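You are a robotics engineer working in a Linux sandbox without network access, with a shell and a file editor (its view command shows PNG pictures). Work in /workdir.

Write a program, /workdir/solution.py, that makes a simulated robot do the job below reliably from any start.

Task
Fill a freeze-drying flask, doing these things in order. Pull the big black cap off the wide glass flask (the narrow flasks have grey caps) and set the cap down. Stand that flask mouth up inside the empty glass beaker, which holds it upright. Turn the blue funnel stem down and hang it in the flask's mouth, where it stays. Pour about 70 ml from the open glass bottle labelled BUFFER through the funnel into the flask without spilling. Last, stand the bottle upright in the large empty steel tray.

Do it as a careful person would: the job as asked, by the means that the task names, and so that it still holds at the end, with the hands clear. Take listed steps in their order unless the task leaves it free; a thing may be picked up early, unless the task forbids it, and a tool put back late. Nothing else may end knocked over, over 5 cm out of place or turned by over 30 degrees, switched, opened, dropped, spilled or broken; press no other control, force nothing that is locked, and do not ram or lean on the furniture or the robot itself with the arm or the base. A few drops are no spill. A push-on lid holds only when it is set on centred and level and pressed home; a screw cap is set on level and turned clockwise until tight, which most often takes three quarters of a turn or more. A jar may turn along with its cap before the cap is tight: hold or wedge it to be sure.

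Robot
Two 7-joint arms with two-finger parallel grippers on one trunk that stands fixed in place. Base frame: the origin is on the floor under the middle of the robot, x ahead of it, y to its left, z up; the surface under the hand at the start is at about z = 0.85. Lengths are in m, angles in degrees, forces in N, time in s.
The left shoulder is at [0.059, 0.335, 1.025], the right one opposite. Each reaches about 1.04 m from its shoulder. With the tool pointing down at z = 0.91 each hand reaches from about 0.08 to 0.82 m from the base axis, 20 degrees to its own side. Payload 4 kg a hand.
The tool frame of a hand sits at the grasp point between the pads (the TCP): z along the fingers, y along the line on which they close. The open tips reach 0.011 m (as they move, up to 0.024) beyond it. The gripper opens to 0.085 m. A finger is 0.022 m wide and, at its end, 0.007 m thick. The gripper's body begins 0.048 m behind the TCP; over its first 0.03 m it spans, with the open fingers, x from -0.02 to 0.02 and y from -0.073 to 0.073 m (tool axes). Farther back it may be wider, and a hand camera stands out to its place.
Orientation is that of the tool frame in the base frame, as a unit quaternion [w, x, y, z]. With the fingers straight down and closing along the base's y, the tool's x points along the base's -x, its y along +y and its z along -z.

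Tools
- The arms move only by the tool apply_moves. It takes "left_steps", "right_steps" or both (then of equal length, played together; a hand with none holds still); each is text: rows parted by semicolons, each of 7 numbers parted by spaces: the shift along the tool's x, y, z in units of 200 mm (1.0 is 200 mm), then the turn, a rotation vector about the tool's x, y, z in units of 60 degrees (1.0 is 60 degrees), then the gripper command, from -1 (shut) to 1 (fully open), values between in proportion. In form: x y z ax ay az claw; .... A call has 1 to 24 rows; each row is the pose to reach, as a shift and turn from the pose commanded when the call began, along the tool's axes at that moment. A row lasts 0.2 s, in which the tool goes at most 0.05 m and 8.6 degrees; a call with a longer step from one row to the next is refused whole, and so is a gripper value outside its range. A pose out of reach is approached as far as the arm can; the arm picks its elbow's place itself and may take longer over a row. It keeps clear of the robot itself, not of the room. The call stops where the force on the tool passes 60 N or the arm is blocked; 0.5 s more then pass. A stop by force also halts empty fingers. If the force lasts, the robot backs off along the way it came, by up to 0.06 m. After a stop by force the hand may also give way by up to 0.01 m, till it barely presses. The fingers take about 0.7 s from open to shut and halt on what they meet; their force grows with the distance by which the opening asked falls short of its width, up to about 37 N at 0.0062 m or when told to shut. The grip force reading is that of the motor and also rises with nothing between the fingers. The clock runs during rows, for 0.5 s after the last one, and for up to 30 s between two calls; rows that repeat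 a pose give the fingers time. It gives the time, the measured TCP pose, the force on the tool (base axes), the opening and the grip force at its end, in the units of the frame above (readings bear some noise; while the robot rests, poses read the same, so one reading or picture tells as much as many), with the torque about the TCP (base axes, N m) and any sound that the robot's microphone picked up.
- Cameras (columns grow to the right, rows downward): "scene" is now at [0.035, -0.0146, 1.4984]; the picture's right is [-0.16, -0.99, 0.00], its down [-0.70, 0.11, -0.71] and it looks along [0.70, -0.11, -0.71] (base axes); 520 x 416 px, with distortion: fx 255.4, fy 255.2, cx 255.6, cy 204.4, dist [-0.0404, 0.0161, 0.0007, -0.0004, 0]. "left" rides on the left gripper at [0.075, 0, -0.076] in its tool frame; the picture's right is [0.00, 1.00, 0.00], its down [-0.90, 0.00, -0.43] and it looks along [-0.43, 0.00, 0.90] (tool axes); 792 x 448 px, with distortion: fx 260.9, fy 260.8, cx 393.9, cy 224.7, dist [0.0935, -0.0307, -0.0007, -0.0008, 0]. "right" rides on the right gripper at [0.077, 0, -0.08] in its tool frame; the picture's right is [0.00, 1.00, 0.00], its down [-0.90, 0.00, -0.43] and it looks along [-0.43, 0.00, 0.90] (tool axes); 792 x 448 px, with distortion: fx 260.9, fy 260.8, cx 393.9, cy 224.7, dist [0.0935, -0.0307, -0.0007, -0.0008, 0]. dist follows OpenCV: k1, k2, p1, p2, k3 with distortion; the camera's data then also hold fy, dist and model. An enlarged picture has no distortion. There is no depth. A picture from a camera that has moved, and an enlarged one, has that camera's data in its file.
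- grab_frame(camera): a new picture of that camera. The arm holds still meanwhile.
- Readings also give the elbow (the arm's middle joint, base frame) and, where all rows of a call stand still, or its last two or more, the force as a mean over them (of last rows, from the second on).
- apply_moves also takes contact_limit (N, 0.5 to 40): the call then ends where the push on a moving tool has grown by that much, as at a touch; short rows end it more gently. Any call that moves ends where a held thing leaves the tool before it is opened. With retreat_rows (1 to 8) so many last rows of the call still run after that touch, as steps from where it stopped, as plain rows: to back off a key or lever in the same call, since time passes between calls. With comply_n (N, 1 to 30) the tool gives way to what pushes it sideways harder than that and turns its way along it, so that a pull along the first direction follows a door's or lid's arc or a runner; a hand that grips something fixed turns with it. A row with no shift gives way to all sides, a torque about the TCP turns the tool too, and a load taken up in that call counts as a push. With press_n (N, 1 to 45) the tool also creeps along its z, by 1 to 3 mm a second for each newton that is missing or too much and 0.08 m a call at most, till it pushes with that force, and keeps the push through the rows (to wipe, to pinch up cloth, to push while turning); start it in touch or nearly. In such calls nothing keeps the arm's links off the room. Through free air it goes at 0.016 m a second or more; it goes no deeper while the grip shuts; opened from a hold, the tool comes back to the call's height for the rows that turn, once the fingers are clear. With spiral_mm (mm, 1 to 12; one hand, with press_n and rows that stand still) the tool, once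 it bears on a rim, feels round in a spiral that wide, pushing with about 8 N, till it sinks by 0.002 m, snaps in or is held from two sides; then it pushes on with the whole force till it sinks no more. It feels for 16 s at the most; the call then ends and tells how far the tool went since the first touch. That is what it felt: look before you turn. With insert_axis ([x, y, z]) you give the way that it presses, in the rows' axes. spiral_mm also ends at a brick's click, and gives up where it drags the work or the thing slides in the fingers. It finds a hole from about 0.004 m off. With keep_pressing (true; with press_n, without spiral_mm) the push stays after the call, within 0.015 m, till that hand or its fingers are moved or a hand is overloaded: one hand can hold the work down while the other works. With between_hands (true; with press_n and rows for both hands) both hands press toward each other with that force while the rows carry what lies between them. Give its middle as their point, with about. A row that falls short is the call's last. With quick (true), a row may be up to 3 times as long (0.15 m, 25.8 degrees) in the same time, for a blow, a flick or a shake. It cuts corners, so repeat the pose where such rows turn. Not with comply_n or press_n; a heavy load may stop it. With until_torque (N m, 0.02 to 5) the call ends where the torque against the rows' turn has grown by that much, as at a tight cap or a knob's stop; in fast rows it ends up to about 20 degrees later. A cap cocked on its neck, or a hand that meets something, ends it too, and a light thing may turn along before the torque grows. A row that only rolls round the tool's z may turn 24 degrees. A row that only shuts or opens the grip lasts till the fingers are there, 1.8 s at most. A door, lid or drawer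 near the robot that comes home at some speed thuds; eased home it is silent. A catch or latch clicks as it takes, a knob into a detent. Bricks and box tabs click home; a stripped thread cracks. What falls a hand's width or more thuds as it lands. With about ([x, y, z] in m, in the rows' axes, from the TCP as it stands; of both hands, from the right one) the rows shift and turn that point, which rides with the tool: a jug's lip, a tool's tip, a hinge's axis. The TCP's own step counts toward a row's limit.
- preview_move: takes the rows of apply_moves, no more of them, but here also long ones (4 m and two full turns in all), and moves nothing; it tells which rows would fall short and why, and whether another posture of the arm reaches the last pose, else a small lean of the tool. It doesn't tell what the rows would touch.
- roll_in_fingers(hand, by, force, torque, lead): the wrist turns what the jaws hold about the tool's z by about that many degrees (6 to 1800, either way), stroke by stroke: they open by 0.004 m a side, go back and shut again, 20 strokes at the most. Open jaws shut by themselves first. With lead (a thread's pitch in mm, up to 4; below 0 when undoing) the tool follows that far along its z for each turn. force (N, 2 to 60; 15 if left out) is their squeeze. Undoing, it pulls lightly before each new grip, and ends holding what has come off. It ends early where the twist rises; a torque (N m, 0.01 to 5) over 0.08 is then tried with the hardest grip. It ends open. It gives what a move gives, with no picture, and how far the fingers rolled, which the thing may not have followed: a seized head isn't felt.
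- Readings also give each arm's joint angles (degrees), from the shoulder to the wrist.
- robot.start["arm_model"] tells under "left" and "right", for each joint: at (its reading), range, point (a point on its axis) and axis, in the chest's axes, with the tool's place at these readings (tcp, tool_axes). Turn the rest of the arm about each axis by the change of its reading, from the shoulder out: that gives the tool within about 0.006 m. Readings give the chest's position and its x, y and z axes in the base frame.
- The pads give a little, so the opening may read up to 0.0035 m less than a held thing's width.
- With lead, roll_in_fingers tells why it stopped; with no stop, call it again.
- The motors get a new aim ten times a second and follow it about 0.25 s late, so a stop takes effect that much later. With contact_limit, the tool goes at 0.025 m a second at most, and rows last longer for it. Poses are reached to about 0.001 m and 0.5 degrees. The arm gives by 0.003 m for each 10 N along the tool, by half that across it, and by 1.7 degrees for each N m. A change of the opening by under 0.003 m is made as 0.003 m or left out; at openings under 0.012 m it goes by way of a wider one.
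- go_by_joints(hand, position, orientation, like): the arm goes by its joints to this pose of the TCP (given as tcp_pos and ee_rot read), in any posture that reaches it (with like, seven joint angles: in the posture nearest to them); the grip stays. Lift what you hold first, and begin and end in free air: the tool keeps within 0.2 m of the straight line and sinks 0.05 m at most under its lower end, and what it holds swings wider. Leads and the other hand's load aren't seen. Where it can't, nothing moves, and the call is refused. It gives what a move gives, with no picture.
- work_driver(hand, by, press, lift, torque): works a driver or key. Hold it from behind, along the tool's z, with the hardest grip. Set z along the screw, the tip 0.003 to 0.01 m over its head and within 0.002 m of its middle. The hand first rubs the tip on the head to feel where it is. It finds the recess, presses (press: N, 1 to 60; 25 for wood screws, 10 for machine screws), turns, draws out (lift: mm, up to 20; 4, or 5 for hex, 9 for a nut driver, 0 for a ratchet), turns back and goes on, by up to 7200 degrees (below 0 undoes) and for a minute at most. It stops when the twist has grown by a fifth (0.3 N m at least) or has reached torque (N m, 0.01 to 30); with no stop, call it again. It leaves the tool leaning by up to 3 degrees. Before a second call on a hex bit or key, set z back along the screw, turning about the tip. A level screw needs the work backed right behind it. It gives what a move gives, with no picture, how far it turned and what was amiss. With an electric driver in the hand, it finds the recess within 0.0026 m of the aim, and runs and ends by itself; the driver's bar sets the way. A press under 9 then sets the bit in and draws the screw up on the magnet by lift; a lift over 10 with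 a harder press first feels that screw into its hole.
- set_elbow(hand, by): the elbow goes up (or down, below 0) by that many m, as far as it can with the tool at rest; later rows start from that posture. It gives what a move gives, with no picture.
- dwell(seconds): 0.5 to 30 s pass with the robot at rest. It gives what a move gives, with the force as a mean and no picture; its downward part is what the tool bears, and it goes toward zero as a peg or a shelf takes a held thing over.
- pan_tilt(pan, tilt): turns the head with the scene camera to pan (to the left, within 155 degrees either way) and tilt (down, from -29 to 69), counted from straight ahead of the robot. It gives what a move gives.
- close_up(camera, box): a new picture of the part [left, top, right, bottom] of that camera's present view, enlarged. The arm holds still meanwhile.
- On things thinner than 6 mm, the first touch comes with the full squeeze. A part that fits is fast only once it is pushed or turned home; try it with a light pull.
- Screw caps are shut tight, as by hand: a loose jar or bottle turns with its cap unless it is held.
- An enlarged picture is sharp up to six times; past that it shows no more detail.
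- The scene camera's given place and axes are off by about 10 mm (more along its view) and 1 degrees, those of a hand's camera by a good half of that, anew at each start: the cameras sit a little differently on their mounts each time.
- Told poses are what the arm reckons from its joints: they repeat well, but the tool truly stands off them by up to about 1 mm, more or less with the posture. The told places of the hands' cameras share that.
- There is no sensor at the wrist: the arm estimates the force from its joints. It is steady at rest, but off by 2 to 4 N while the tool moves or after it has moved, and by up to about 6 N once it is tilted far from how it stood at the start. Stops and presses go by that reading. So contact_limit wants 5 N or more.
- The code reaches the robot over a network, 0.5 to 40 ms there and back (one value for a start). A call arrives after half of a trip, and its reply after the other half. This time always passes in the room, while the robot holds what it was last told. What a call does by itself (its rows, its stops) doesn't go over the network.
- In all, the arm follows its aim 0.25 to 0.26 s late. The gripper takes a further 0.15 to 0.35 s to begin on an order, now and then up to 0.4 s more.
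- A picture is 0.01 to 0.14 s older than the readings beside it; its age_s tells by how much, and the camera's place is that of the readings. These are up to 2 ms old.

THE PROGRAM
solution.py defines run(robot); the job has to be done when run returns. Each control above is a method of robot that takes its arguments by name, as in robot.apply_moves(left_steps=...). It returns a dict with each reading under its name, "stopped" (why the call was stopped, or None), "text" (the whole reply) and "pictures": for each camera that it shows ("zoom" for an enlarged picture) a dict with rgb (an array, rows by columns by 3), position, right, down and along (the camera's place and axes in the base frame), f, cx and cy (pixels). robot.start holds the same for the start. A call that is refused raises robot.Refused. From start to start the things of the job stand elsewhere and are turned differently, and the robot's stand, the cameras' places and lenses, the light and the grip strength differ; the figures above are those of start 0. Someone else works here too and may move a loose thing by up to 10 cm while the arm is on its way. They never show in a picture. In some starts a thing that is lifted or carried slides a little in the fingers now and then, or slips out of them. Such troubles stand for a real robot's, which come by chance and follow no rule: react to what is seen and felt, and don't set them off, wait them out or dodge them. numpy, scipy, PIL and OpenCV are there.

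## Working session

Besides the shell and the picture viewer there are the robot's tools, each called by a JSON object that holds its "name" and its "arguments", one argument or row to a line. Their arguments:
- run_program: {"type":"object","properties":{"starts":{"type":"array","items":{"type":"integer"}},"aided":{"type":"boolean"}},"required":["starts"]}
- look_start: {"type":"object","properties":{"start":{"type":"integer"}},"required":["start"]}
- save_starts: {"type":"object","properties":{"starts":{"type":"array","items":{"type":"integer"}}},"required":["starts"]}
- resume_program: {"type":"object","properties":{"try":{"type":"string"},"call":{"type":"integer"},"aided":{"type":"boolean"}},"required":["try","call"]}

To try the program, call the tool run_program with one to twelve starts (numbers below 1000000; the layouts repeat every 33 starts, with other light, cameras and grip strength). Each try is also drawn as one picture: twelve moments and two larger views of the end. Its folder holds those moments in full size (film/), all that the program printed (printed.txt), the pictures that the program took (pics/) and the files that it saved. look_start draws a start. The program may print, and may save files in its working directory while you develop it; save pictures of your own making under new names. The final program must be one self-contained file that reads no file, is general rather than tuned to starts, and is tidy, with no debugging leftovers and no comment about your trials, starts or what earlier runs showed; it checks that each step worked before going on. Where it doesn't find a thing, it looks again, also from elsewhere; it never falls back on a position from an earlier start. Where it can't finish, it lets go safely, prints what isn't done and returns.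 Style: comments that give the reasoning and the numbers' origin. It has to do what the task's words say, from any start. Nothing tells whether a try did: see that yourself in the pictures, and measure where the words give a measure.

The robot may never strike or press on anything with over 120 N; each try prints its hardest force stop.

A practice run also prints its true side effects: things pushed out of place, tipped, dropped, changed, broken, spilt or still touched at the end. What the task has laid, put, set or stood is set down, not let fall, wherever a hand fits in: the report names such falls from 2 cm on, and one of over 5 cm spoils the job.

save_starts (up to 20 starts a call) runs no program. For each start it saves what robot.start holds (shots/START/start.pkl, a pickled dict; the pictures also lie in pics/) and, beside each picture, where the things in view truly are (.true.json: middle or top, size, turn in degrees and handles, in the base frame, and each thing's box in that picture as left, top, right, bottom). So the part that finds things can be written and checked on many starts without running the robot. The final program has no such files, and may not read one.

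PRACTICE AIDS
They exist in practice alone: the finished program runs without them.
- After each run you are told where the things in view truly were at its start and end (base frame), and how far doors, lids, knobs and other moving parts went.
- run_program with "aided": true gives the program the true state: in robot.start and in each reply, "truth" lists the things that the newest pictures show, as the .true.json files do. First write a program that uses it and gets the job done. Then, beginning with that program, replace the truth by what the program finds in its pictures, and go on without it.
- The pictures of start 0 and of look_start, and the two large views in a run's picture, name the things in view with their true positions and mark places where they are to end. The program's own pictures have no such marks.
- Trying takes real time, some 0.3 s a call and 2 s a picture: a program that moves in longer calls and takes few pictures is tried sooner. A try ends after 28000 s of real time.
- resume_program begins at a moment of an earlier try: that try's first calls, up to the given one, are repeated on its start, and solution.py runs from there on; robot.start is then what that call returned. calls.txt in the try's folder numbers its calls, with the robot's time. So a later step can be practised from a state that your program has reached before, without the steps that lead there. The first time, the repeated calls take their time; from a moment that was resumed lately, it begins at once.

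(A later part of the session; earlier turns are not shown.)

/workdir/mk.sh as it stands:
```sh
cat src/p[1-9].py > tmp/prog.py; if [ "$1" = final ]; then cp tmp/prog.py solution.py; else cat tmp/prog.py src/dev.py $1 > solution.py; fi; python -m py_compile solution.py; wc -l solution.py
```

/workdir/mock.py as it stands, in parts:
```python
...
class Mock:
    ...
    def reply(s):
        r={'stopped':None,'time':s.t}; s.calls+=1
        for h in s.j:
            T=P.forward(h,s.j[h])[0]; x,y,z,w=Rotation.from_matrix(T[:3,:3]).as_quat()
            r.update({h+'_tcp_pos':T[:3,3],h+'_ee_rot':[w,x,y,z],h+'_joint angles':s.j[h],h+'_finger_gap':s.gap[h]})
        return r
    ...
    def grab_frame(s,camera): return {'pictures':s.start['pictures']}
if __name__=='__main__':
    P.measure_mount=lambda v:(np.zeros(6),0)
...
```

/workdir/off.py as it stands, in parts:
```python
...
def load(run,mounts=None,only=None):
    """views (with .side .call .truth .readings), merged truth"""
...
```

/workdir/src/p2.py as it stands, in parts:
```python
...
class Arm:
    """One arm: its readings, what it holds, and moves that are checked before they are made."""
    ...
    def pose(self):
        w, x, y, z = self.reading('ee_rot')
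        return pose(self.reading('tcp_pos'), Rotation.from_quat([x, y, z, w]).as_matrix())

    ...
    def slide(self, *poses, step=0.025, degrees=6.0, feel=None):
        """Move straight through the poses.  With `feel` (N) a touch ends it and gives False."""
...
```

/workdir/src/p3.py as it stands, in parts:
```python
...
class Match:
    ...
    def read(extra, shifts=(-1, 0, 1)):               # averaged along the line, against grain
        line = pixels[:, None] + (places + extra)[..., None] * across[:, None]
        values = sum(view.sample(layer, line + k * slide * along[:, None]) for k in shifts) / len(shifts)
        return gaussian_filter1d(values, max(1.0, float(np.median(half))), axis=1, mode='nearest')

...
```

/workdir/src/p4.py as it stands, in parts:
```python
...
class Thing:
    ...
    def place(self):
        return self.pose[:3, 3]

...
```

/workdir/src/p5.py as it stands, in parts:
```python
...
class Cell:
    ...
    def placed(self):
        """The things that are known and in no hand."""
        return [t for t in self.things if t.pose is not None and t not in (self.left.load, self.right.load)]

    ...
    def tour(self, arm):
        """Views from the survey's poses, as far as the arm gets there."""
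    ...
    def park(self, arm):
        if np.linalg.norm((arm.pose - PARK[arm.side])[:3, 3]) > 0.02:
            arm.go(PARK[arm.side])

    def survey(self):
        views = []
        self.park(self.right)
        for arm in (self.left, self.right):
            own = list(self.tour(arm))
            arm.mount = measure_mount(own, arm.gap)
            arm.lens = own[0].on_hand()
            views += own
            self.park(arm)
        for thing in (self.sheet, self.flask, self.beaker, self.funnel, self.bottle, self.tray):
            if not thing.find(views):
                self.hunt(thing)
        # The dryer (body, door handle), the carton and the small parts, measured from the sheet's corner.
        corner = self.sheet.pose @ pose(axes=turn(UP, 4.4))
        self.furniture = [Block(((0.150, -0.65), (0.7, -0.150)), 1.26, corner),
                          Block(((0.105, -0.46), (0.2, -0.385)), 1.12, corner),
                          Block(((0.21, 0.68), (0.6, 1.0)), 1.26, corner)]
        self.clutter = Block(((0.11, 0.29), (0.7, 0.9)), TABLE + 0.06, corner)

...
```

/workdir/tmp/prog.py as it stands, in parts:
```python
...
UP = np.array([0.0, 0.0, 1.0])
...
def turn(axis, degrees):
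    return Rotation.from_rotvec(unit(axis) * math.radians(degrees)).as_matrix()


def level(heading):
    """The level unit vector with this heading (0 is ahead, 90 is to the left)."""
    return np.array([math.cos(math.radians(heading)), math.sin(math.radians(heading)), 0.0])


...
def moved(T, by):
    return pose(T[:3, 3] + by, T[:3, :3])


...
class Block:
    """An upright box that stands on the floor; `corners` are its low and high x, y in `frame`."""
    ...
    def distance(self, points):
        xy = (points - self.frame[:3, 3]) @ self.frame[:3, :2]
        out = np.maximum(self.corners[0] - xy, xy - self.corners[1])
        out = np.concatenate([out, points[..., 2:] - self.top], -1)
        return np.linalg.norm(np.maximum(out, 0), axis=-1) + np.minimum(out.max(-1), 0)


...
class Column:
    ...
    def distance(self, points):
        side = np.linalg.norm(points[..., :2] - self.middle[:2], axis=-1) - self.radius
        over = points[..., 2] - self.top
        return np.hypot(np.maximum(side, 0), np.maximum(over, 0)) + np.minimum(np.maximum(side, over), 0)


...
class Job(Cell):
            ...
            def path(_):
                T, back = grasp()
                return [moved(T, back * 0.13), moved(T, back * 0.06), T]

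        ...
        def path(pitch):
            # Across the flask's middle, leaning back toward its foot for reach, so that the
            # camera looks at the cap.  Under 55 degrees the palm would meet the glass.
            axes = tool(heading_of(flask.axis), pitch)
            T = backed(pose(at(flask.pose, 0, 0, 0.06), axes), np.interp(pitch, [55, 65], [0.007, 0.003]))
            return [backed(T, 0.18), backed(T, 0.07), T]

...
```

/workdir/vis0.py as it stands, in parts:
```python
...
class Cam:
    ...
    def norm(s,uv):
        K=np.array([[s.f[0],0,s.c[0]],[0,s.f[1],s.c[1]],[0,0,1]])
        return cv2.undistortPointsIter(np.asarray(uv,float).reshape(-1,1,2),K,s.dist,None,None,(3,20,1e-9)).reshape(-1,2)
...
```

View /workdir/tmp/s.png

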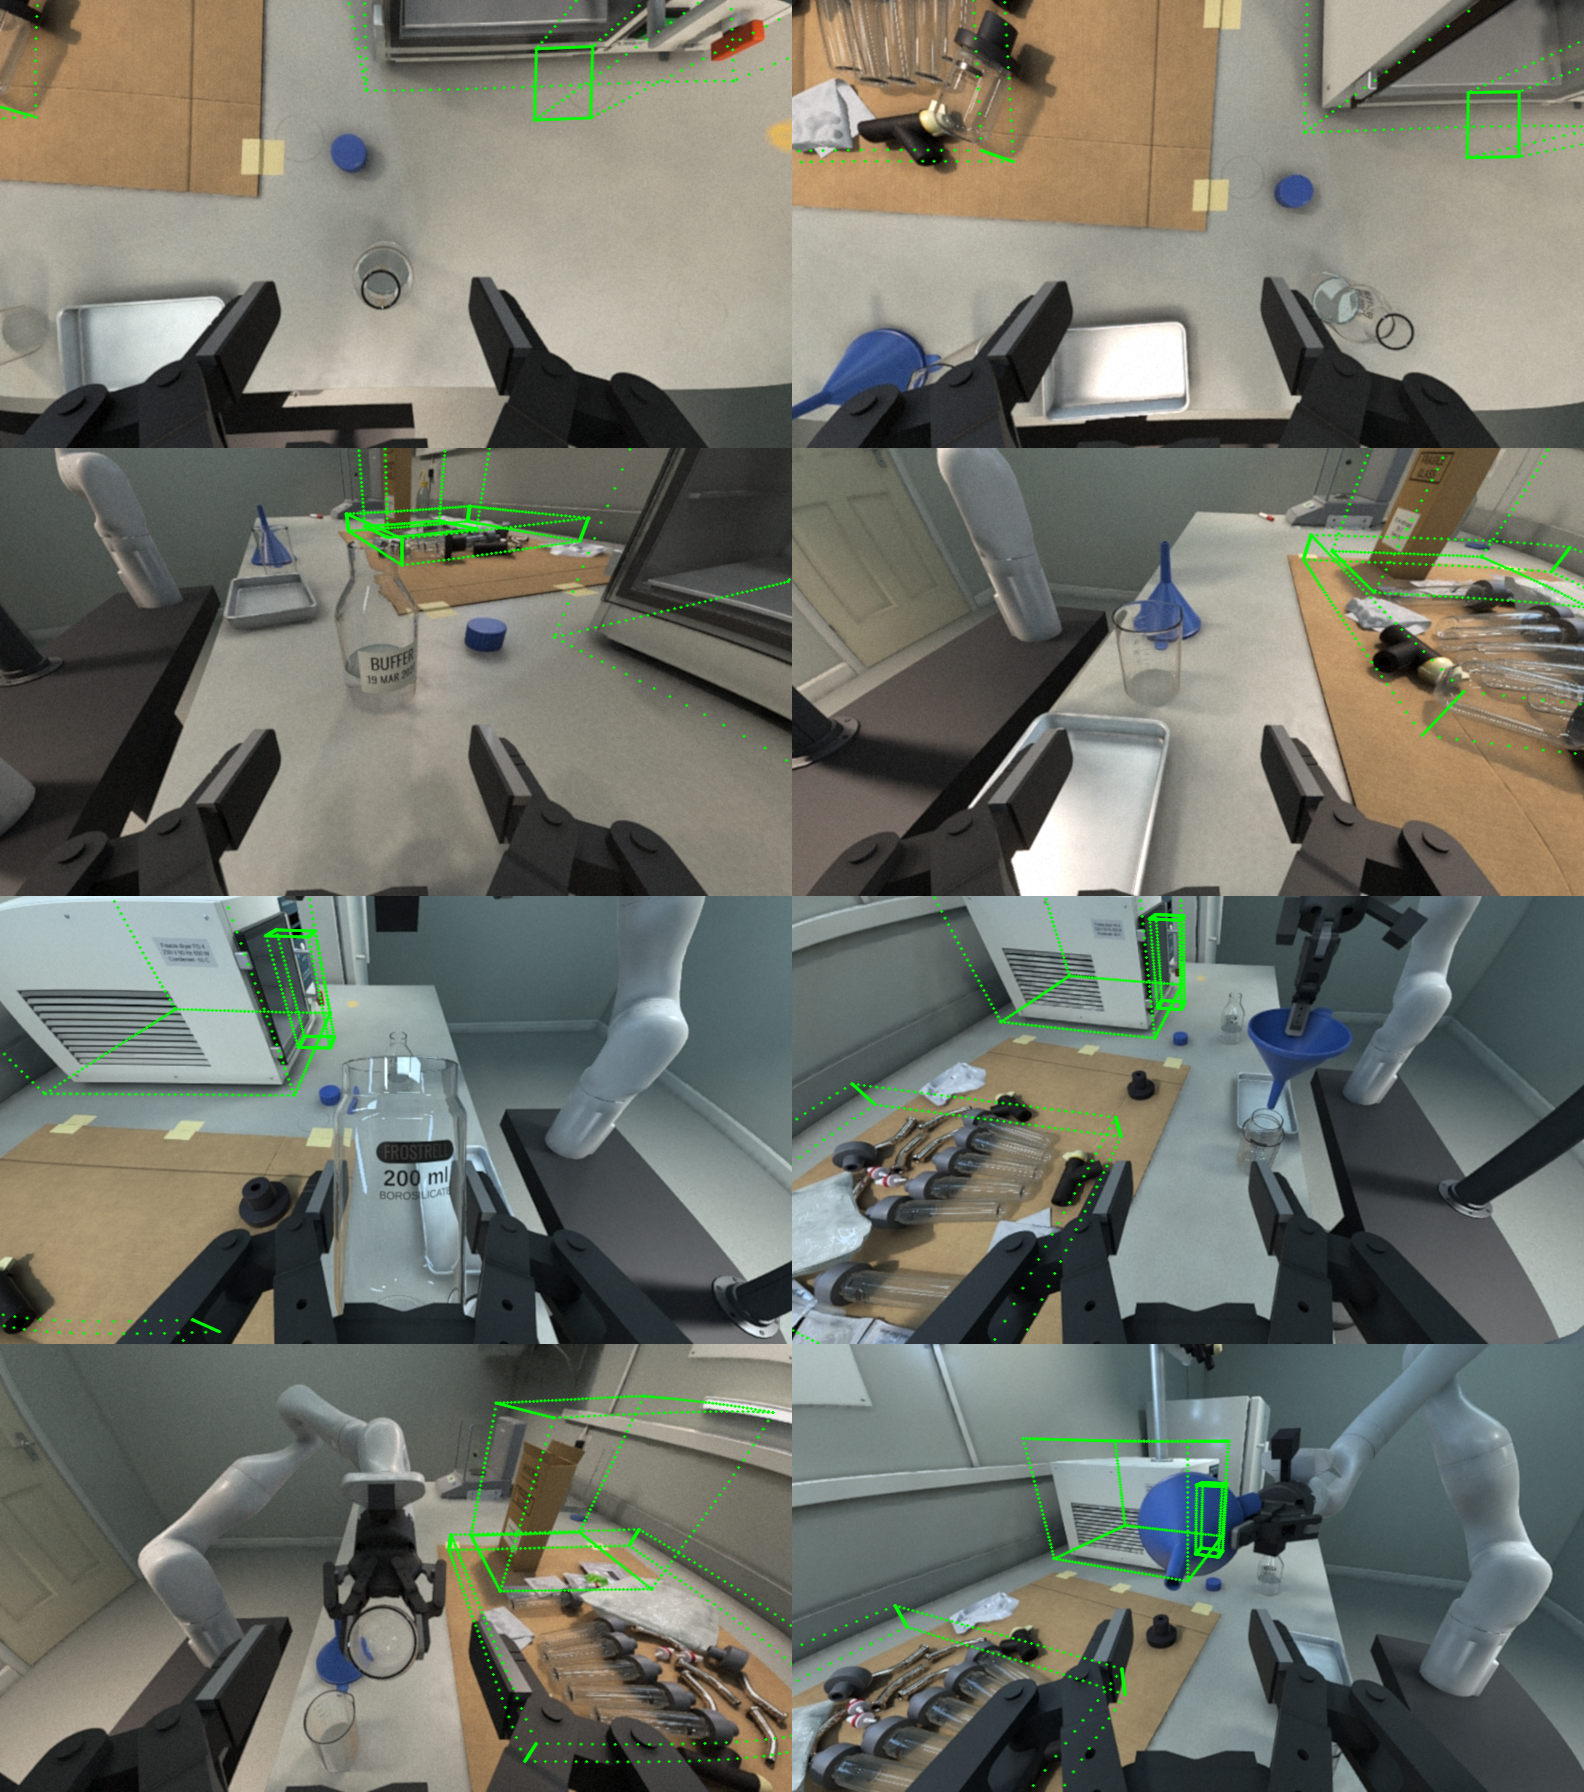

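```bash
cd /workdir; python - <<'E'
s=open('src/p5.py').read()
s=s.replace('''        # The dryer (body, door handle), the carton and the small parts, measured from the sheet's corner.
        corner = self.sheet.pose @ pose(axes=turn(UP, 4.4))
        self.furniture = [Block(((0.150, -0.65), (0.7, -0.150)), 1.26, corner),
''','''        self.furnish()

    def furnish(self):
        """The dryer (body, door, handle), the carton and the small parts, measured from the sheet's corner."""
        corner = self.sheet.pose @ pose(axes=turn(UP, 4.4))
        self.furniture = [Block(((0.178, -0.65), (0.7, -0.158)), 1.22, corner),
                          Block(((0.153, -0.65), (0.2, -0.170)), 1.18, corner),
''')
open('src/p5.py','w').write(s)
s=open('mock.py').read()
s=s[:s.index("if __name__")]+'''
import json,glob,time,traceback
def layout(n):
    T={}
    for f in glob.glob(f'/workdir/shots/{n}/pics/*.true.json'):
        for t in json.load(open(f))['things']:
            if 'centre' in t: T[t['name']]=t
    return T
def stub(job,rb,T,rng=None):
    def xy(n,d): 
        c=np.array(T[n]['centre'][:2]) if n in T else np.array(d)
        return c
    f=xy('wide glass flask',[.76,.07]); sh=f-[.76,.07]
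    def survey():
        job.park(job.right)
        for arm in(job.left,job.right):
            n=len(list(job.tour(arm))); job.park(arm)
            if n<6: print('  tour',arm.side,n)
        job.flask.pose=P.pose([*f,0],P.turn(P.UP,-26))@P.LYING
        job.sheet.pose=P.pose([.572+sh[0],-.24+sh[1],.854],P.turn(P.UP,-4.4))
        for t,n,d in((job.beaker,'lab beaker',(.45,.05)),(job.funnel,'funnel',(.45,.3)),(job.bottle,'lab bottle',(.5,-.45)),(job.tray,'steel instrument tray',(.4,-.25))):
            t.pose=P.pose([*xy(n,d),.85],P.turn(P.UP,T[n]['yaw'] if n in T else 0))
        job.furnish()
        if rng is not None:
            t=[job.flask,job.beaker,job.beaker,job.funnel,job.bottle,job.tray][rng.integers(6)]; p0=t.pose
            for k in range(100):
                t.pose=P.moved(p0,P.level(rng.uniform(0,360))*rng.uniform(.06,.1))
                if t.place[0]>.335+sh[0] and all(np.linalg.norm((o.place-t.place)[:2])>min(o.shape.radius,.08)+min(t.shape.radius,.08)+.02 for o in job.placed() if o is not t) and min(b.distance(t.place+P.UP*.02) for b in job.furniture+([job.clutter] if t is not job.flask else []))>t.shape.radius+.01: break
            else: t.pose=p0
            job.note_moved=(t.name,t.place.round(2))
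    job.survey=survey; job.look=lambda *a,**k:None; job.confirm=lambda *a:True; job.gauge=lambda *a:True
    def see_flask(v): job.flask.pose=P.pose(job.beaker.place+P.UP*.004); return True
    job.see_flask=see_flask; job.see_funnel=lambda v:True
    g=P.Arm.grip
    for arm in(job.left,job.right):
        def grip(thing,width,arm=arm): rb.width[arm.side]=width; return g(arm,thing,width)
        arm.grip=grip
    job.set_down=lambda arm,T:arm.slide(T)
    rb.dwell=lambda seconds:rb.reply()
    if hasattr(P,'Gauge'): pass
    if os.path.exists('/workdir/mock_extra.py'): exec(open('/workdir/mock_extra.py').read())
import os,io,contextlib
if __name__=='__main__':
    v='-v' in sys.argv; mv='-m' in sys.argv
    for n in [int(a) for a in sys.argv[1:] if a[0]!='-']:
        rb=Mock(n%33,v); job=P.Job(rb); stub(job,rb,layout(n%33),np.random.default_rng(n) if mv else None); t=time.time(); out='ok'
        for name in 'survey take_flask pull_cap put_cap pass_flask stand_flask take_funnel pass_funnel hang_funnel take_bottle pour put_bottle'.split():
            if v: print(name,round(time.time()-t,1))
            try:
                with contextlib.redirect_stdout(sys.stdout if v or name=='survey' else io.StringIO()): getattr(job,name)()
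            except P.Trouble as e:
                out=f'{name}: {e} line {[f.lineno for f in traceback.extract_tb(e.__traceback__)]} beaker {job.beaker.place.round(2)} bottle {job.bottle.place.round(2)}'; break
        print(n,out,getattr(job,'note_moved',''),'t %.0f calls %d cpu %.0f'%(rb.t,rb.calls,time.time()-t),flush=True)
'''
open('mock.py','w').write(s)
E
sh mk.sh; python mock.py 0 -v
```

```text
1540 solution.py
survey 0.0
   joints right [ 0.3  -0.56  1.22] [-70  -9   0  90 -28  88  68]
   joints left [0.329 0.32  1.154] [-34 -33 -13 116 -21  66  25]
   joints left [0.372 0.149 1.135] [-25 -24 -35 113 -25  55  22]
   joints left [0.626 0.295 1.061] [-30  39 -22  68 -32  80 100]
   joints left [0.684 0.176 1.108] [ 17  37  21  47 -25  84  43]
   joints left [0.629 0.015 1.147] [ 58  24  55  88 -65  48  71]
   joints left [0.537 0.185 1.062] [  99   11   90  128 -105   12  100]
   joints left [0.603 0.081 1.092] [  41   29    0   70 -145  -72  100]
   joints left [0.742 0.373 1.455] [ 10   9  18  80 -81   5  79]
   joints left [0.3  0.56 1.22] [-21 -12  36  90 -18  83  57]
   joints right [ 0.34 -0.42  1.16] [-63 -24 -13 111 -30  73  54]
   joints right [ 0.372 -0.229  1.135] [-41 -27 -26 116 -36  65  49]
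   joints right [ 0.557 -0.181  1.071] [-38  21 -38 103 -48  50  98]
   joints right [ 0.581 -0.143  1.039] [ -8  19 -19  97 -28  43  56]
   joints right [ 0.615 -0.083  1.087] [21 17  0 91 -9 35 15]
   joints right [ 0.578 -0.053  1.056] [ 46  21  16  88   9  45 -29]
   joints right [ 0.554 -0.03   1.092] [ 71  25  31  84  28  54 -72]
   joints right [ 0.415 -0.244  1.085] [  51  -12    0  134   67   51 -105]
   joints right [ 0.3  -0.56  1.22] [  5 -18  49  90  -7  80  45]
take_flask 0.1
   joints left [0.69  0.104 1.051] [18 33  0 66 -4 57  9]
pull_cap 0.3
   joints left [0.578 0.03  1.186] [  9  22   0  73 -48  70  70]
   joints left [0.48 0.05 1.14] [ -2  23   0 102 -74  82 124]
   joints right [ 0.45  -0.306  1.17 ] [-17   3   8  92 -37  84  79]
   joints right [ 0.48  -0.142  1.234] [-39  24 -34  94 -66  88 113]
pull  True True
put_cap 0.5
   joints right [ 0.642 -0.115  1.081] [  5  26   0  80 -40  56  73]
pass_flask 2.9
   joints right [ 0.48  -0.081  1.285] [-35  20 -38  90 -69  83 104]
   joints left [0.3  0.56 1.22] [-70  -9   0  90 -28  88  68]
stand_flask 2.9
   joints right [0.395 0.07  1.148] [-66 -10 -99  99 -36  47  41]
   joints left [0.327 0.335 1.063] [-82  26 -34 121 -42  87 143]
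take_funnel 3.8
   joints right [ 0.3  -0.56  1.22] [-148   32 -130   90   15   82   21]
   joints left [0.383 0.218 1.132] [-43  10 -74  87   9  90 149]
pass_funnel 5.0
   joints left [0.26  0.058 1.224] [-40   9 -65  88 -39  98 143]
   joints left [0.52 0.16 1.17] [-19  24   0 116 -91  89 140]
   joints right [ 0.476 -0.073  1.17 ] [-33  25 -34 119 -89  73 142]
   joints left [0.3  0.56 1.22] [-70  -9   0  90 -28  88  68]
hang_funnel 5.1
   joints right [0.36  0.036 1.139] [-48 -19 -78  98 -29  56 110]
   joints left [0.327 0.335 1.083] [-85  23 -37 120 -43  89 140]
take_bottle 5.9
   joints left [0.3  0.56 1.22] [-70  -9   0  90 -28  88  68]
   joints right [ 0.418 -0.514  1.054] [-79  36 -25  95 -43  89 130]
pour 6.4
   joints right [0.531 0.082 1.085] [ -6  64 -68  52  -9  80  85]
pour (120, 65, 0.01)
   joints left [0.397 0.292 1.073] [-60  21 -39 104 -35  83 122]
put_bottle 9.0
   joints left [0.3  0.56 1.22] [-70  -9   0  90 -28  88  68]
   joints right [ 0.565 -0.063  1.204] [-26  46 -59  62 -30  80 109]
   joints right [ 0.376 -0.108  1.085] [-21  31 -28  97 -44  90 128]
   joints left [0.218 0.165 1.198] [-23 -38   4 119 -46  93  81]
0 ok  t 242 calls 132 cpu 11
```

```bash
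cd /workdir && ls && wc -l src/*.py && cat src/p1.py
```

```text
__pycache__
exp1.py
exp2.py
exp3.py
exp4.py
exp5.py
exp6.py
expbase.py
kin.py
last.sh
lib0.py
ls_truth.py
mk.sh
mock.py
off.py
pics
runs
sheet.py
shots
solution.py
src
start0
t_find.py
t_fing.py
tmp
vis0.py
   34 src/dev.py
  266 src/p1.py
  242 src/p2.py
  374 src/p3.py
  113 src/p4.py
  176 src/p5.py
  335 src/p6.py
 1540 total
"""Fill a freeze-drying flask.

The left hand lifts the wide flask and holds it while the right hand pulls the cap off,
sets it down, takes the flask by its neck and stands it in the beaker.  The left hand
lifts the funnel by its stem and passes it to the right hand, which pinches its wall and
hangs it in the flask.  The right hand pours while the left camera reads the level, and
then stands the bottle in the tray.

All things are found with the two hand cameras, whose places on their mounts are first
measured from the pictures themselves.  Units are m, degrees and ml.  A pose is a 4 x 4
matrix in the base frame; most functions also take stacks of them.
"""
import copy
import itertools
import math
from dataclasses import dataclass, field

import cv2
import numpy as np
from scipy.ndimage import gaussian_filter1d, maximum_filter1d
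from scipy.optimize import least_squares
from scipy.spatial.transform import Rotation

TABLE = 0.85                      # height of the bench, as given
UP = np.array([0.0, 0.0, 1.0])
RANDOM = np.random.default_rng(0)


class Trouble(Exception):
    """A step did not work out; the message says how."""


# ---------------------------------------------------------------- geometry

def unit(v):
    v = np.asarray(v, float)
    return v / np.maximum(np.linalg.norm(v, axis=-1, keepdims=True), 1e-12)


def turn(axis, degrees):
    return Rotation.from_rotvec(unit(axis) * math.radians(degrees)).as_matrix()


def level(heading):
    """The level unit vector with this heading (0 is ahead, 90 is to the left)."""
    return np.array([math.cos(math.radians(heading)), math.sin(math.radians(heading)), 0.0])


def heading_of(v):
    return math.degrees(math.atan2(v[1], v[0]))


def angle_between(a, b):
    return np.degrees(np.arccos(np.clip((unit(a) * unit(b)).sum(-1), -1, 1)))


def pose(place=(0, 0, 0), axes=np.eye(3)):
    place, axes = np.asarray(place, float), np.asarray(axes, float)
    T = np.zeros(np.broadcast_shapes(place.shape[:-1], axes.shape[:-2]) + (4, 4))
    T[..., :3, :3], T[..., :3, 3], T[..., 3, 3] = axes, place, 1.0
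    return T


def axes_of(z, x):
    """The axes whose z is given and whose x comes nearest to the given one."""
    z = unit(z)
    x = unit(np.asarray(x, float) - z * (z @ x))
    return np.column_stack([x, np.cross(z, x), z])


def tool(heading, pitch, roll=0.0):
    """Tool axes: fingers along `heading`, `pitch` below level, camera on top at roll 0."""
    return (turn(UP, heading) @ turn([0, 1, 0], pitch) @ axes_of([1, 0, 0], UP)
            @ turn(UP, roll))


def nudge(change):
    """The pose given by three shifts and a rotation vector."""
    return pose(change[:3], Rotation.from_rotvec(change[3:]).as_matrix())


def moved(T, by):
    return pose(T[:3, 3] + by, T[:3, :3])


def carry(T, points):
    """Points (n, 3) given in the frame(s) T, in the base frame."""
    return np.asarray(points) @ np.swapaxes(T[..., :3, :3], -1, -2) + T[..., None, :3, 3]


def at(T, *point):
    return T[:3, :3] @ np.array(point, float) + T[:3, 3]


def inverse(T):
    return np.linalg.inv(T)


def turn_between(A, B):
    """Rotation vector(s) in the base frame that take the axes of pose A to those of B."""
    R = B[..., :3, :3] @ np.swapaxes(A[..., :3, :3], -1, -2)
    return Rotation.from_matrix(R.reshape(-1, 3, 3)).as_rotvec().reshape(R.shape[:-1])


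def between(A, B, share):
    R = Rotation.from_rotvec(turn_between(A, B) * share).as_matrix()
    return pose(A[..., :3, 3] + share * (B - A)[..., :3, 3], R @ A[..., :3, :3])


def steps_between(A, B, shift, degrees):
    """How many steps of at most this shift and turn lead from A to B."""
    return max(1, math.ceil(np.linalg.norm((B - A)[..., :3, 3], axis=-1).max() / shift),
               math.ceil(np.degrees(np.linalg.norm(turn_between(A, B), axis=-1)).max() / degrees))


# ---------------------------------------------------------------- arm model

# Lengths, joint senses and ranges are those of robot.start["arm_model"], without its
# offsets of 5 mm.  That is enough to foresee where the links go.
UPPER_ARM, FOREARM, WRIST_TO_TCP = 0.421, 0.3143, 0.3095
SHOULDER = {'left': np.array([0.06, 0.33, 1.025]), 'right': np.array([0.06, -0.33, 1.025])}
SENSE = {'left': np.array([-1, 1, 1, 1, 1, 1, 1]), 'right': np.array([1, 1, -1, 1, -1, 1, -1])}
# The elbow is kept bent by 14 degrees or more, so that model errors never leave a pose out of reach.
JOINT_MIN = np.array([-175, -126, -175, 14, -175, -117, -175])
JOINT_MAX = np.array([175, 126, 175, 145, 175, 117, 175])
ELBOW_SWINGS = np.radians(np.arange(-45, 106, 15))    # from straight up, outward positive


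def about(axis, angle):
    """Rotation matrices about y (axis 1) or z (axis 2), for an array of angles in radians."""
    a, b = (axis + 1) % 3, (axis + 2) % 3
    R = np.zeros(np.shape(angle) + (3, 3))
    R[..., axis, axis] = 1
    R[..., a, a] = R[..., b, b] = np.cos(angle)
    R[..., b, a] = np.sin(angle)
    R[..., a, b] = -R[..., b, a]
    return R


def forward(side, joints):
    """Tool pose, elbow, wrist and the seven joint axes for joint angles (..., 7)."""
    q = np.radians(joints * SENSE[side])
    R, axes = np.eye(3), []
    for i in range(7):
        R = R @ about(2 - i % 2, q[..., i])
        axes.append(R[..., 2 - i % 2])
    elbow = SHOULDER[side] + UPPER_ARM * axes[2]
    wrist = elbow + FOREARM * axes[4]
    return pose(wrist + WRIST_TO_TCP * axes[6], R * [-1, -1, 1]), elbow, wrist, np.stack(axes, -2)


def postures(side, T):
    """All joint angles (n, 7) that reach a tool pose, for a range of elbow swings."""
    d = T[:3, 3] - WRIST_TO_TCP * T[:3, 2] - SHOULDER[side]
    span = np.linalg.norm(d)
    if not UPPER_ARM - FOREARM < span < UPPER_ARM + FOREARM:
        return np.zeros((0, 7))
    along = (UPPER_ARM ** 2 - FOREARM ** 2 + span ** 2) / (2 * span)
    high = unit(UP - d * d[2] / span ** 2)
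    out = np.cross(high, d / span) * (1 if side == 'left' else -1)
    ring = np.outer(np.cos(ELBOW_SWINGS), high) + np.outer(np.sin(ELBOW_SWINGS), out)
    upper = along * d / span + math.sqrt(UPPER_ARM ** 2 - along ** 2) * ring

    def bend(v, sign):                    # the z and y turns that bring z onto v
        return np.arctan2(sign * v[:, 1], sign * v[:, 0]), sign * np.radians(angle_between(v, UP))

    found = []
    for shoulder_sign, wrist_sign in itertools.product((1, -1), repeat=2):
        q1, q2 = bend(upper, shoulder_sign)
        R = about(2, q1) @ about(1, q2)
        q3, q4 = bend(np.einsum('nji,nj->ni', R, d - upper), 1)
        rest = np.swapaxes(R @ about(2, q3) @ about(1, q4), 1, 2) @ (T[:3, :3] * [-1, -1, 1])
        q5, q6 = bend(rest[:, :, 2], wrist_sign)
        q7 = np.arctan2(wrist_sign * rest[:, 2, 1], -wrist_sign * rest[:, 2, 0])
        found.append(np.degrees(np.column_stack([q1, q2, q3, q4, q5, q6, q7])) * SENSE[side])
    found = np.concatenate(found)
    return found[joint_room(found) > 5]


def joint_room(joints):
    return np.minimum(joints - JOINT_MIN, JOINT_MAX - joints).min(-1)


def follow(side, joints, T):
    """The joints (n, 7) after a short row to T, and how far the tool falls short.

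    apply_moves changes the joints as little as it can, like damped least squares.
    """
    for last in (False, False, False, True):
        now, elbow, wrist, axes = forward(side, joints)
        miss = np.concatenate([(T - now)[:, :3, 3], turn_between(now, T)], 1)
        if last:
            return joints, np.linalg.norm(miss, axis=1)
        pivots = np.stack([elbow * 0 + SHOULDER[side]] * 3 + [elbow] + [wrist] * 3, 1)
        J = np.concatenate([np.cross(axes, now[:, None, :3, 3] - pivots), axes], 2)
        pull = np.linalg.solve(np.swapaxes(J, 1, 2) @ J + 1e-4 * np.eye(6), miss[..., None])
        joints = joints + np.degrees(J @ pull)[..., 0] * SENSE[side]


# ---------------------------------------------------------------- solids

def finger_balls(gap):
    """Tips, pads and inner links of the fingers as balls (x, y, z, radius) in the tool frame."""
    return np.array([[0, s * y, z, r] for s in (1, -1) for y, z, r in (
        (gap / 2 + 0.003, 0.012, 0.010), (gap / 2 + 0.006, -0.008, 0.012),
        (gap / 4 + 0.014, -0.042, 0.019))])


def hand_balls(gap):
    """The rest of the hand, from the given gripper sizes and from pictures of it."""
    sides = [[x, s * y, z, r] for s in (1, -1) for x, y, z, r in (
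        (0, gap / 2 + 0.016, -0.032, 0.016),          # middle finger joint
        (0, 0.044 + gap / 7, -0.065, 0.020),          # outer link
        (0, 0.035, -0.090, 0.024),                    # knuckle
        (0.055, 0.028, -0.162, 0.024))]               # sensor bar on the wrist
    return np.array(sides + [
        [0, 0, -0.078, 0.030], [0, 0, -0.112, 0.043], [0, 0, -0.148, 0.044],      # body
        [-0.048, 0, -0.118, 0.022],                                               # cable box
        [0.082, 0, -0.088, 0.024], [0.055, 0, -0.108, 0.016],                     # camera, stalk
        [0, 0, -0.19, 0.047], [0, 0, -0.23, 0.047], [0, 0, -0.27, 0.05], [0, 0, -0.31, 0.053]])


@dataclass
class Block:
    """An upright box that stands on the floor; `corners` are its low and high x, y in `frame`."""
    corners: tuple
    top: float
    frame: np.ndarray = field(default_factory=pose)

    def distance(self, points):
        xy = (points - self.frame[:3, 3]) @ self.frame[:3, :2]
        out = np.maximum(self.corners[0] - xy, xy - self.corners[1])
        out = np.concatenate([out, points[..., 2:] - self.top], -1)
        return np.linalg.norm(np.maximum(out, 0), axis=-1) + np.minimum(out.max(-1), 0)


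@dataclass
class Column:
    """An upright cylinder that stands on the floor."""
    middle: np.ndarray
    radius: float
    top: float

    def distance(self, points):
        side = np.linalg.norm(points[..., :2] - self.middle[:2], axis=-1) - self.radius
        over = points[..., 2] - self.top
        return np.hypot(np.maximum(side, 0), np.maximum(over, 0)) + np.minimum(np.maximum(side, over), 0)


@dataclass
class Balls:
    middles: np.ndarray
    radii: np.ndarray

    def distance(self, points):
        squares = ((points ** 2).sum(-1)[..., None] - 2 * points @ self.middles.T
                   + (self.middles ** 2).sum(-1))
        return (np.sqrt(np.maximum(squares, 0)) - self.radii).min(-1)


def bench_up_to(height):
    """All room over the bench up to a height.  Its edge lies 0.24 m or more ahead of the robot."""
    return Block(((0.24, -2), (2, 2)), TABLE + height)


MAST = Column(np.zeros(3), 0.075, 1.58)       # the robot's own mast and head
```

```bash
cd /workdir && cat src/p2.py
```

```text
# ---------------------------------------------------------------- moving an arm

class Slipped(Trouble):
    """The thing in a hand has left it."""


class Arm:
    """One arm: its readings, what it holds, and moves that are checked before they are made."""

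    def __init__(self, cell, side):
        self.cell, self.side = cell, side
        self.opening = 0.085          # as last commanded; 0 means shut with full force
        self.load = None              # the Thing in the fingers
        self.hold = None              # its pose in the tool frame
        self.held_gap = 0.0
        self.ahead = None             # the joints along the path that was last planned
        self.mount = np.zeros(6)      # shift and turn of the camera off its told place
        self.lens = None              # a view of its camera, in the tool frame

    def reading(self, name):
        return self.cell.readings[f'{self.side}_{name}']

    @property
    def pose(self):
        w, x, y, z = self.reading('ee_rot')
        return pose(self.reading('tcp_pos'), Rotation.from_quat([x, y, z, w]).as_matrix())

    @property
    def joints(self):
        return np.array(self.reading('joint angles'), float)

    @property
    def gap(self):
        return self.reading('finger_gap')

    # ---- what the arm takes up

    def balls(self, joints, gap=None):
        """Middles and radii of the arm's balls, and how many of them, first, are fingers and load."""
        T, elbow, wrist, _ = forward(self.side, joints)
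        gap = self.gap if gap is None else gap
        front = finger_balls(gap)
        if self.load:
            load = self.load.shape.balls
            front = np.vstack([front, np.column_stack([carry(self.hold, load[:, :3]), load[:, 3]])])
        local = np.vstack([front, hand_balls(gap)])
        links = ([wrist + (elbow - wrist) * k / 5 for k in range(1, 6)]
                 + [elbow + (SHOULDER[self.side] - elbow) * k / 6 for k in range(1, 7)])
        middles = np.concatenate([carry(T, local[:, :3]), np.stack(links, -2)], -2)
        return middles, np.concatenate([local[:, 3], np.full(len(links), 0.056)]), len(front)

    def solid(self, joints=None):
        """The arm as it stands, or all that it sweeps in a row of postures."""
        middles, radii, _ = self.balls(self.joints[None] if joints is None else joints)
        return Balls(middles.reshape(-1, 3), np.tile(radii, len(middles)))

    def clearance(self, joints, solids, touchable=(), gap=None):
        """The least distance to the solids; fingers and load may meet the touchable ones."""
        middles, radii, front = self.balls(joints, gap)
        # Against its own upper arm, only the hand counts: the links adjoin it.
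        own = np.linalg.norm(middles[..., :-13, None, :] - middles[..., None, -4:, :], axis=-1)
        room = [(own - radii[:-13, None] - radii[-4:]).min((-1, -2))]
        room += [(s.distance(middles) - radii).min(-1) for s in solids]
        room += [(s.distance(middles[..., front:, :]) - radii[front:]).min(-1) for s in touchable]
        return np.min(room, 0)

    # ---- planning

    def weigh(self, paths, costs, solids, touchable, gap):
        """Try each path (poses in a row) from each posture at its first pose.

        Returns the path's number and the joints along it for all that fit, best first.
        """
        firsts = [postures(self.side, path[0]) for path in paths]
        which = np.repeat(np.arange(len(paths)), [len(f) for f in firsts])
        traces = np.concatenate(firsts)[:, None]
        room, slack = np.ones(len(which)), np.full(len(which), 90.0)
        stations = [paths[:, 0]]
        for A, B in itertools.pairwise(paths.swapaxes(0, 1)):
            n = steps_between(A, B, 0.035, 12)
            stations += [between(A, B, k / n) for k in range(1, n + 1)]
        for T in stations:
            if len(which) == 0:
                return []
            joints, short = follow(self.side, traces[:, -1], T[which])
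            room = np.minimum(room, self.clearance(joints, solids, touchable, gap))
            slack = np.minimum(slack, joint_room(joints))
            # A joint that leaps in one short step marks a singular posture.
            keep = (room > 0) & (slack > 5) & (short < 0.003) & (abs(joints - traces[:, -1]).max(1) < 25)
            traces = np.concatenate([traces, joints[:, None]], 1)
            which, traces, room, slack = (a[keep] for a in (which, traces, room, slack))
        # A cost of 1 is worth 10 mm of clearance under 40 mm (3 mm under 12 mm), 10 degrees of
        # joint room under 25, 0.25 m of elbow height or 200 degrees of joint travel.
        cost = (costs[which] + np.maximum(0.04 - room, 0) / 0.01 + np.maximum(0.012 - room, 0) / 0.004
                + np.maximum(25 - slack, 0) / 10 - forward(self.side, traces)[1][..., 2].min(1) / 0.25
                + abs(traces[:, 0] - self.joints).max(1) / 200)
        return [(which[i], traces[i]) for i in np.argsort(cost)]

    def route(self, goal):
        """Postures that lead to the goal joints in straight joint moves, high over all things."""
        start, solids = self.joints, self.cell.overhead(self)
        need = min(0.03, *self.clearance(np.array([start, goal]), solids)) - 0.004

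        def clear(a, b):
            n = max(3, math.ceil(abs(a - b).max() / 6))
            way = np.linspace(a, b, n)
            if self.load:
                lean = angle_between((forward(self.side, way)[0] @ self.hold)[:, :3, 2], UP)
                if lean.max() > self.load.shape.most_lean:
                    return False
            return self.clearance(way, solids).min() > need

        if clear(start, goal):
            return [goal]
        # Otherwise go by way of one posture near the middle, trying the shortest ways first.
        middle = between(*forward(self.side, np.array([start, goal]))[0], 0.5)
        vias = [RANDOM.normal((start + goal) / 2, 25, (150, 7))]
        for _ in range(12):
            place = middle[:3, 3] + RANDOM.normal([0, 0, 0.08], 0.08)
            vias.append(postures(self.side, pose(place, turn(UP, RANDOM.normal(0, 35)) @ middle[:3, :3])))
        vias = np.concatenate(vias)
        vias = vias[(joint_room(vias) > 10) & (self.clearance(vias, solids) > need + 0.01)]
        length = np.linalg.norm(vias - start, axis=1) + np.linalg.norm(vias - goal, axis=1)
        for via in vias[np.argsort(length)[:80]]:
            if clear(start, via) and clear(via, goal):
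                return [via, goal]
        return None

    def reach(self, choices, path, room=None, gap=None):
        """Go to the first pose of the best path, in a posture that suits the rest of it.

        `choices` maps each argument of `path` to its cost.  `room` is what Cell.room gives;
        without it the whole path has to lie high over the things.  Returns the choice made.
        """
        self.rise()
        keys = list(choices)
        paths = np.array([path(key) for key in keys])
        solids, touchable = room or (self.cell.overhead(self), [])
        ways = self.weigh(paths, np.array(list(choices.values())), solids, touchable, gap) if keys else []
        for number, trace in ways[:40]:
            vias = self.route(trace[0])
            if vias is None:
                continue
            try:
                for via in vias[:-1]:
                    self.swing(via)
                self.swing(trace[0], paths[number, 0])
            except self.cell.robot.Refused:
                continue
            self.ahead = trace
            return keys[number]
        raise Trouble(f'the {self.side} arm has no clear way to where it is needed')

    def go(self, T):
        self.reach({0: 0}, lambda _: [T])

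    # ---- moving

    def swing(self, goal, T=None):
        """A straight joint move, halved until each part is one that go_by_joints takes as it is."""
        start = self.joints
        places = forward(self.side, np.linspace(start, goal, 13))[0][:, :3, 3]
        astray = np.linalg.norm(places - np.linspace(places[0], places[-1], 13), axis=1).max()
        sink = min(places[0, 2], places[-1, 2]) - places[:, 2].min()
        if astray > 0.14 or sink > 0.03:           # its limits are 0.2 and 0.05 m
            self.swing((start + goal) / 2)
            return self.swing(goal, T)
        T = forward(self.side, goal)[0] if T is None else T
        x, y, z, w = Rotation.from_matrix(T[:3, :3]).as_quat().tolist()
        self.cell.note(self.cell.robot.go_by_joints(
            hand=self.side, position=T[:3, 3].tolist(), orientation=[w, x, y, z], like=goal.tolist()))
        self.check_load()
        if self.cell.readings['stopped']:
            raise Trouble(f"the {self.side} arm was stopped: {self.cell.readings['stopped']}")

    def rows(self, poses, **options):
        """One apply_moves call through these poses; tells whether it ran to its end."""
        local = inverse(self.pose) @ np.array(poses)
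        turns = np.degrees(Rotation.from_matrix(local[:, :3, :3]).as_rotvec())
        claw = np.full(len(local), self.opening / 0.085 * 2 - 1)
        table = np.column_stack([local[:, :3, 3] / 0.2, turns / 60, claw])
        text = '; '.join(' '.join(f'{v:.5f}' for v in row) for row in table)
        self.cell.note(self.cell.robot.apply_moves(**{f'{self.side}_steps': text}, **options))
        self.check_load()
        return not self.cell.readings['stopped']

    def slide(self, *poses, step=0.025, degrees=6.0, feel=None):
        """Move straight through the poses.  With `feel` (N) a touch ends it and gives False."""
        way = [self.pose]
        for T in poses:
            n = steps_between(way[-1], T, step, degrees)
            way += [between(way[-1], T, k / n) for k in range(1, n + 1)]
        for i in range(1, len(way), 24):
            if not self.rows(way[i:i + 24], **({'contact_limit': feel} if feel else {})):
                if feel:
                    return False
                raise Trouble(f"the {self.side} arm was stopped: {self.cell.readings['stopped']}")
        if np.linalg.norm((self.pose - way[-1])[:3, 3]) > 0.012:
            raise Trouble(f'the {self.side} arm fell short of a pose')
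        return True

    def shift(self, by, **options):
        return self.slide(moved(self.pose, by), **options)

    def rise(self):
        """Lift hand and load straight up out of the height at which things stand."""
        middles, radii, _ = self.balls(self.joints)
        lack = self.cell.sky() + 0.02 - (middles[:-11, 2] - radii[:-11]).min()
        if lack > 0:
            self.shift(UP * (lack + 0.012))

    def set_opening(self, opening):
        self.opening = opening
        self.rows([self.pose] * 3)

    def grip(self, thing, width):
        """Shut on a thing of that width; open again and give False if the gap says otherwise."""
        before = self.opening
        self.set_opening(0.0)
        if not width - 0.005 < self.gap < width + 0.004:      # the pads give by up to 3.5 mm
            self.set_opening(before)
            return False
        self.load, self.hold, self.held_gap = thing, inverse(self.pose) @ thing.pose, self.gap
        return True

    def release(self, opening=0.085):
        self.load = None
        self.set_opening(opening)

    def placing(self, place, heading, up=UP):
        """The tool pose, fingers toward `heading`, that has the load's foot at `place`, its axis along `up`."""
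        fingers = heading_of(inverse(self.hold)[:3, 2])
        return pose(place, axes_of(up, level(heading)) @ turn(UP, -fingers)) @ inverse(self.hold)

    def check_load(self):
        if self.load:
            self.load.pose = self.pose @ self.hold
            if self.gap < self.held_gap * 0.5:
                thing, self.load = self.load, None
                raise Slipped(f'the {thing.name} slipped out of the {self.side} hand')
```

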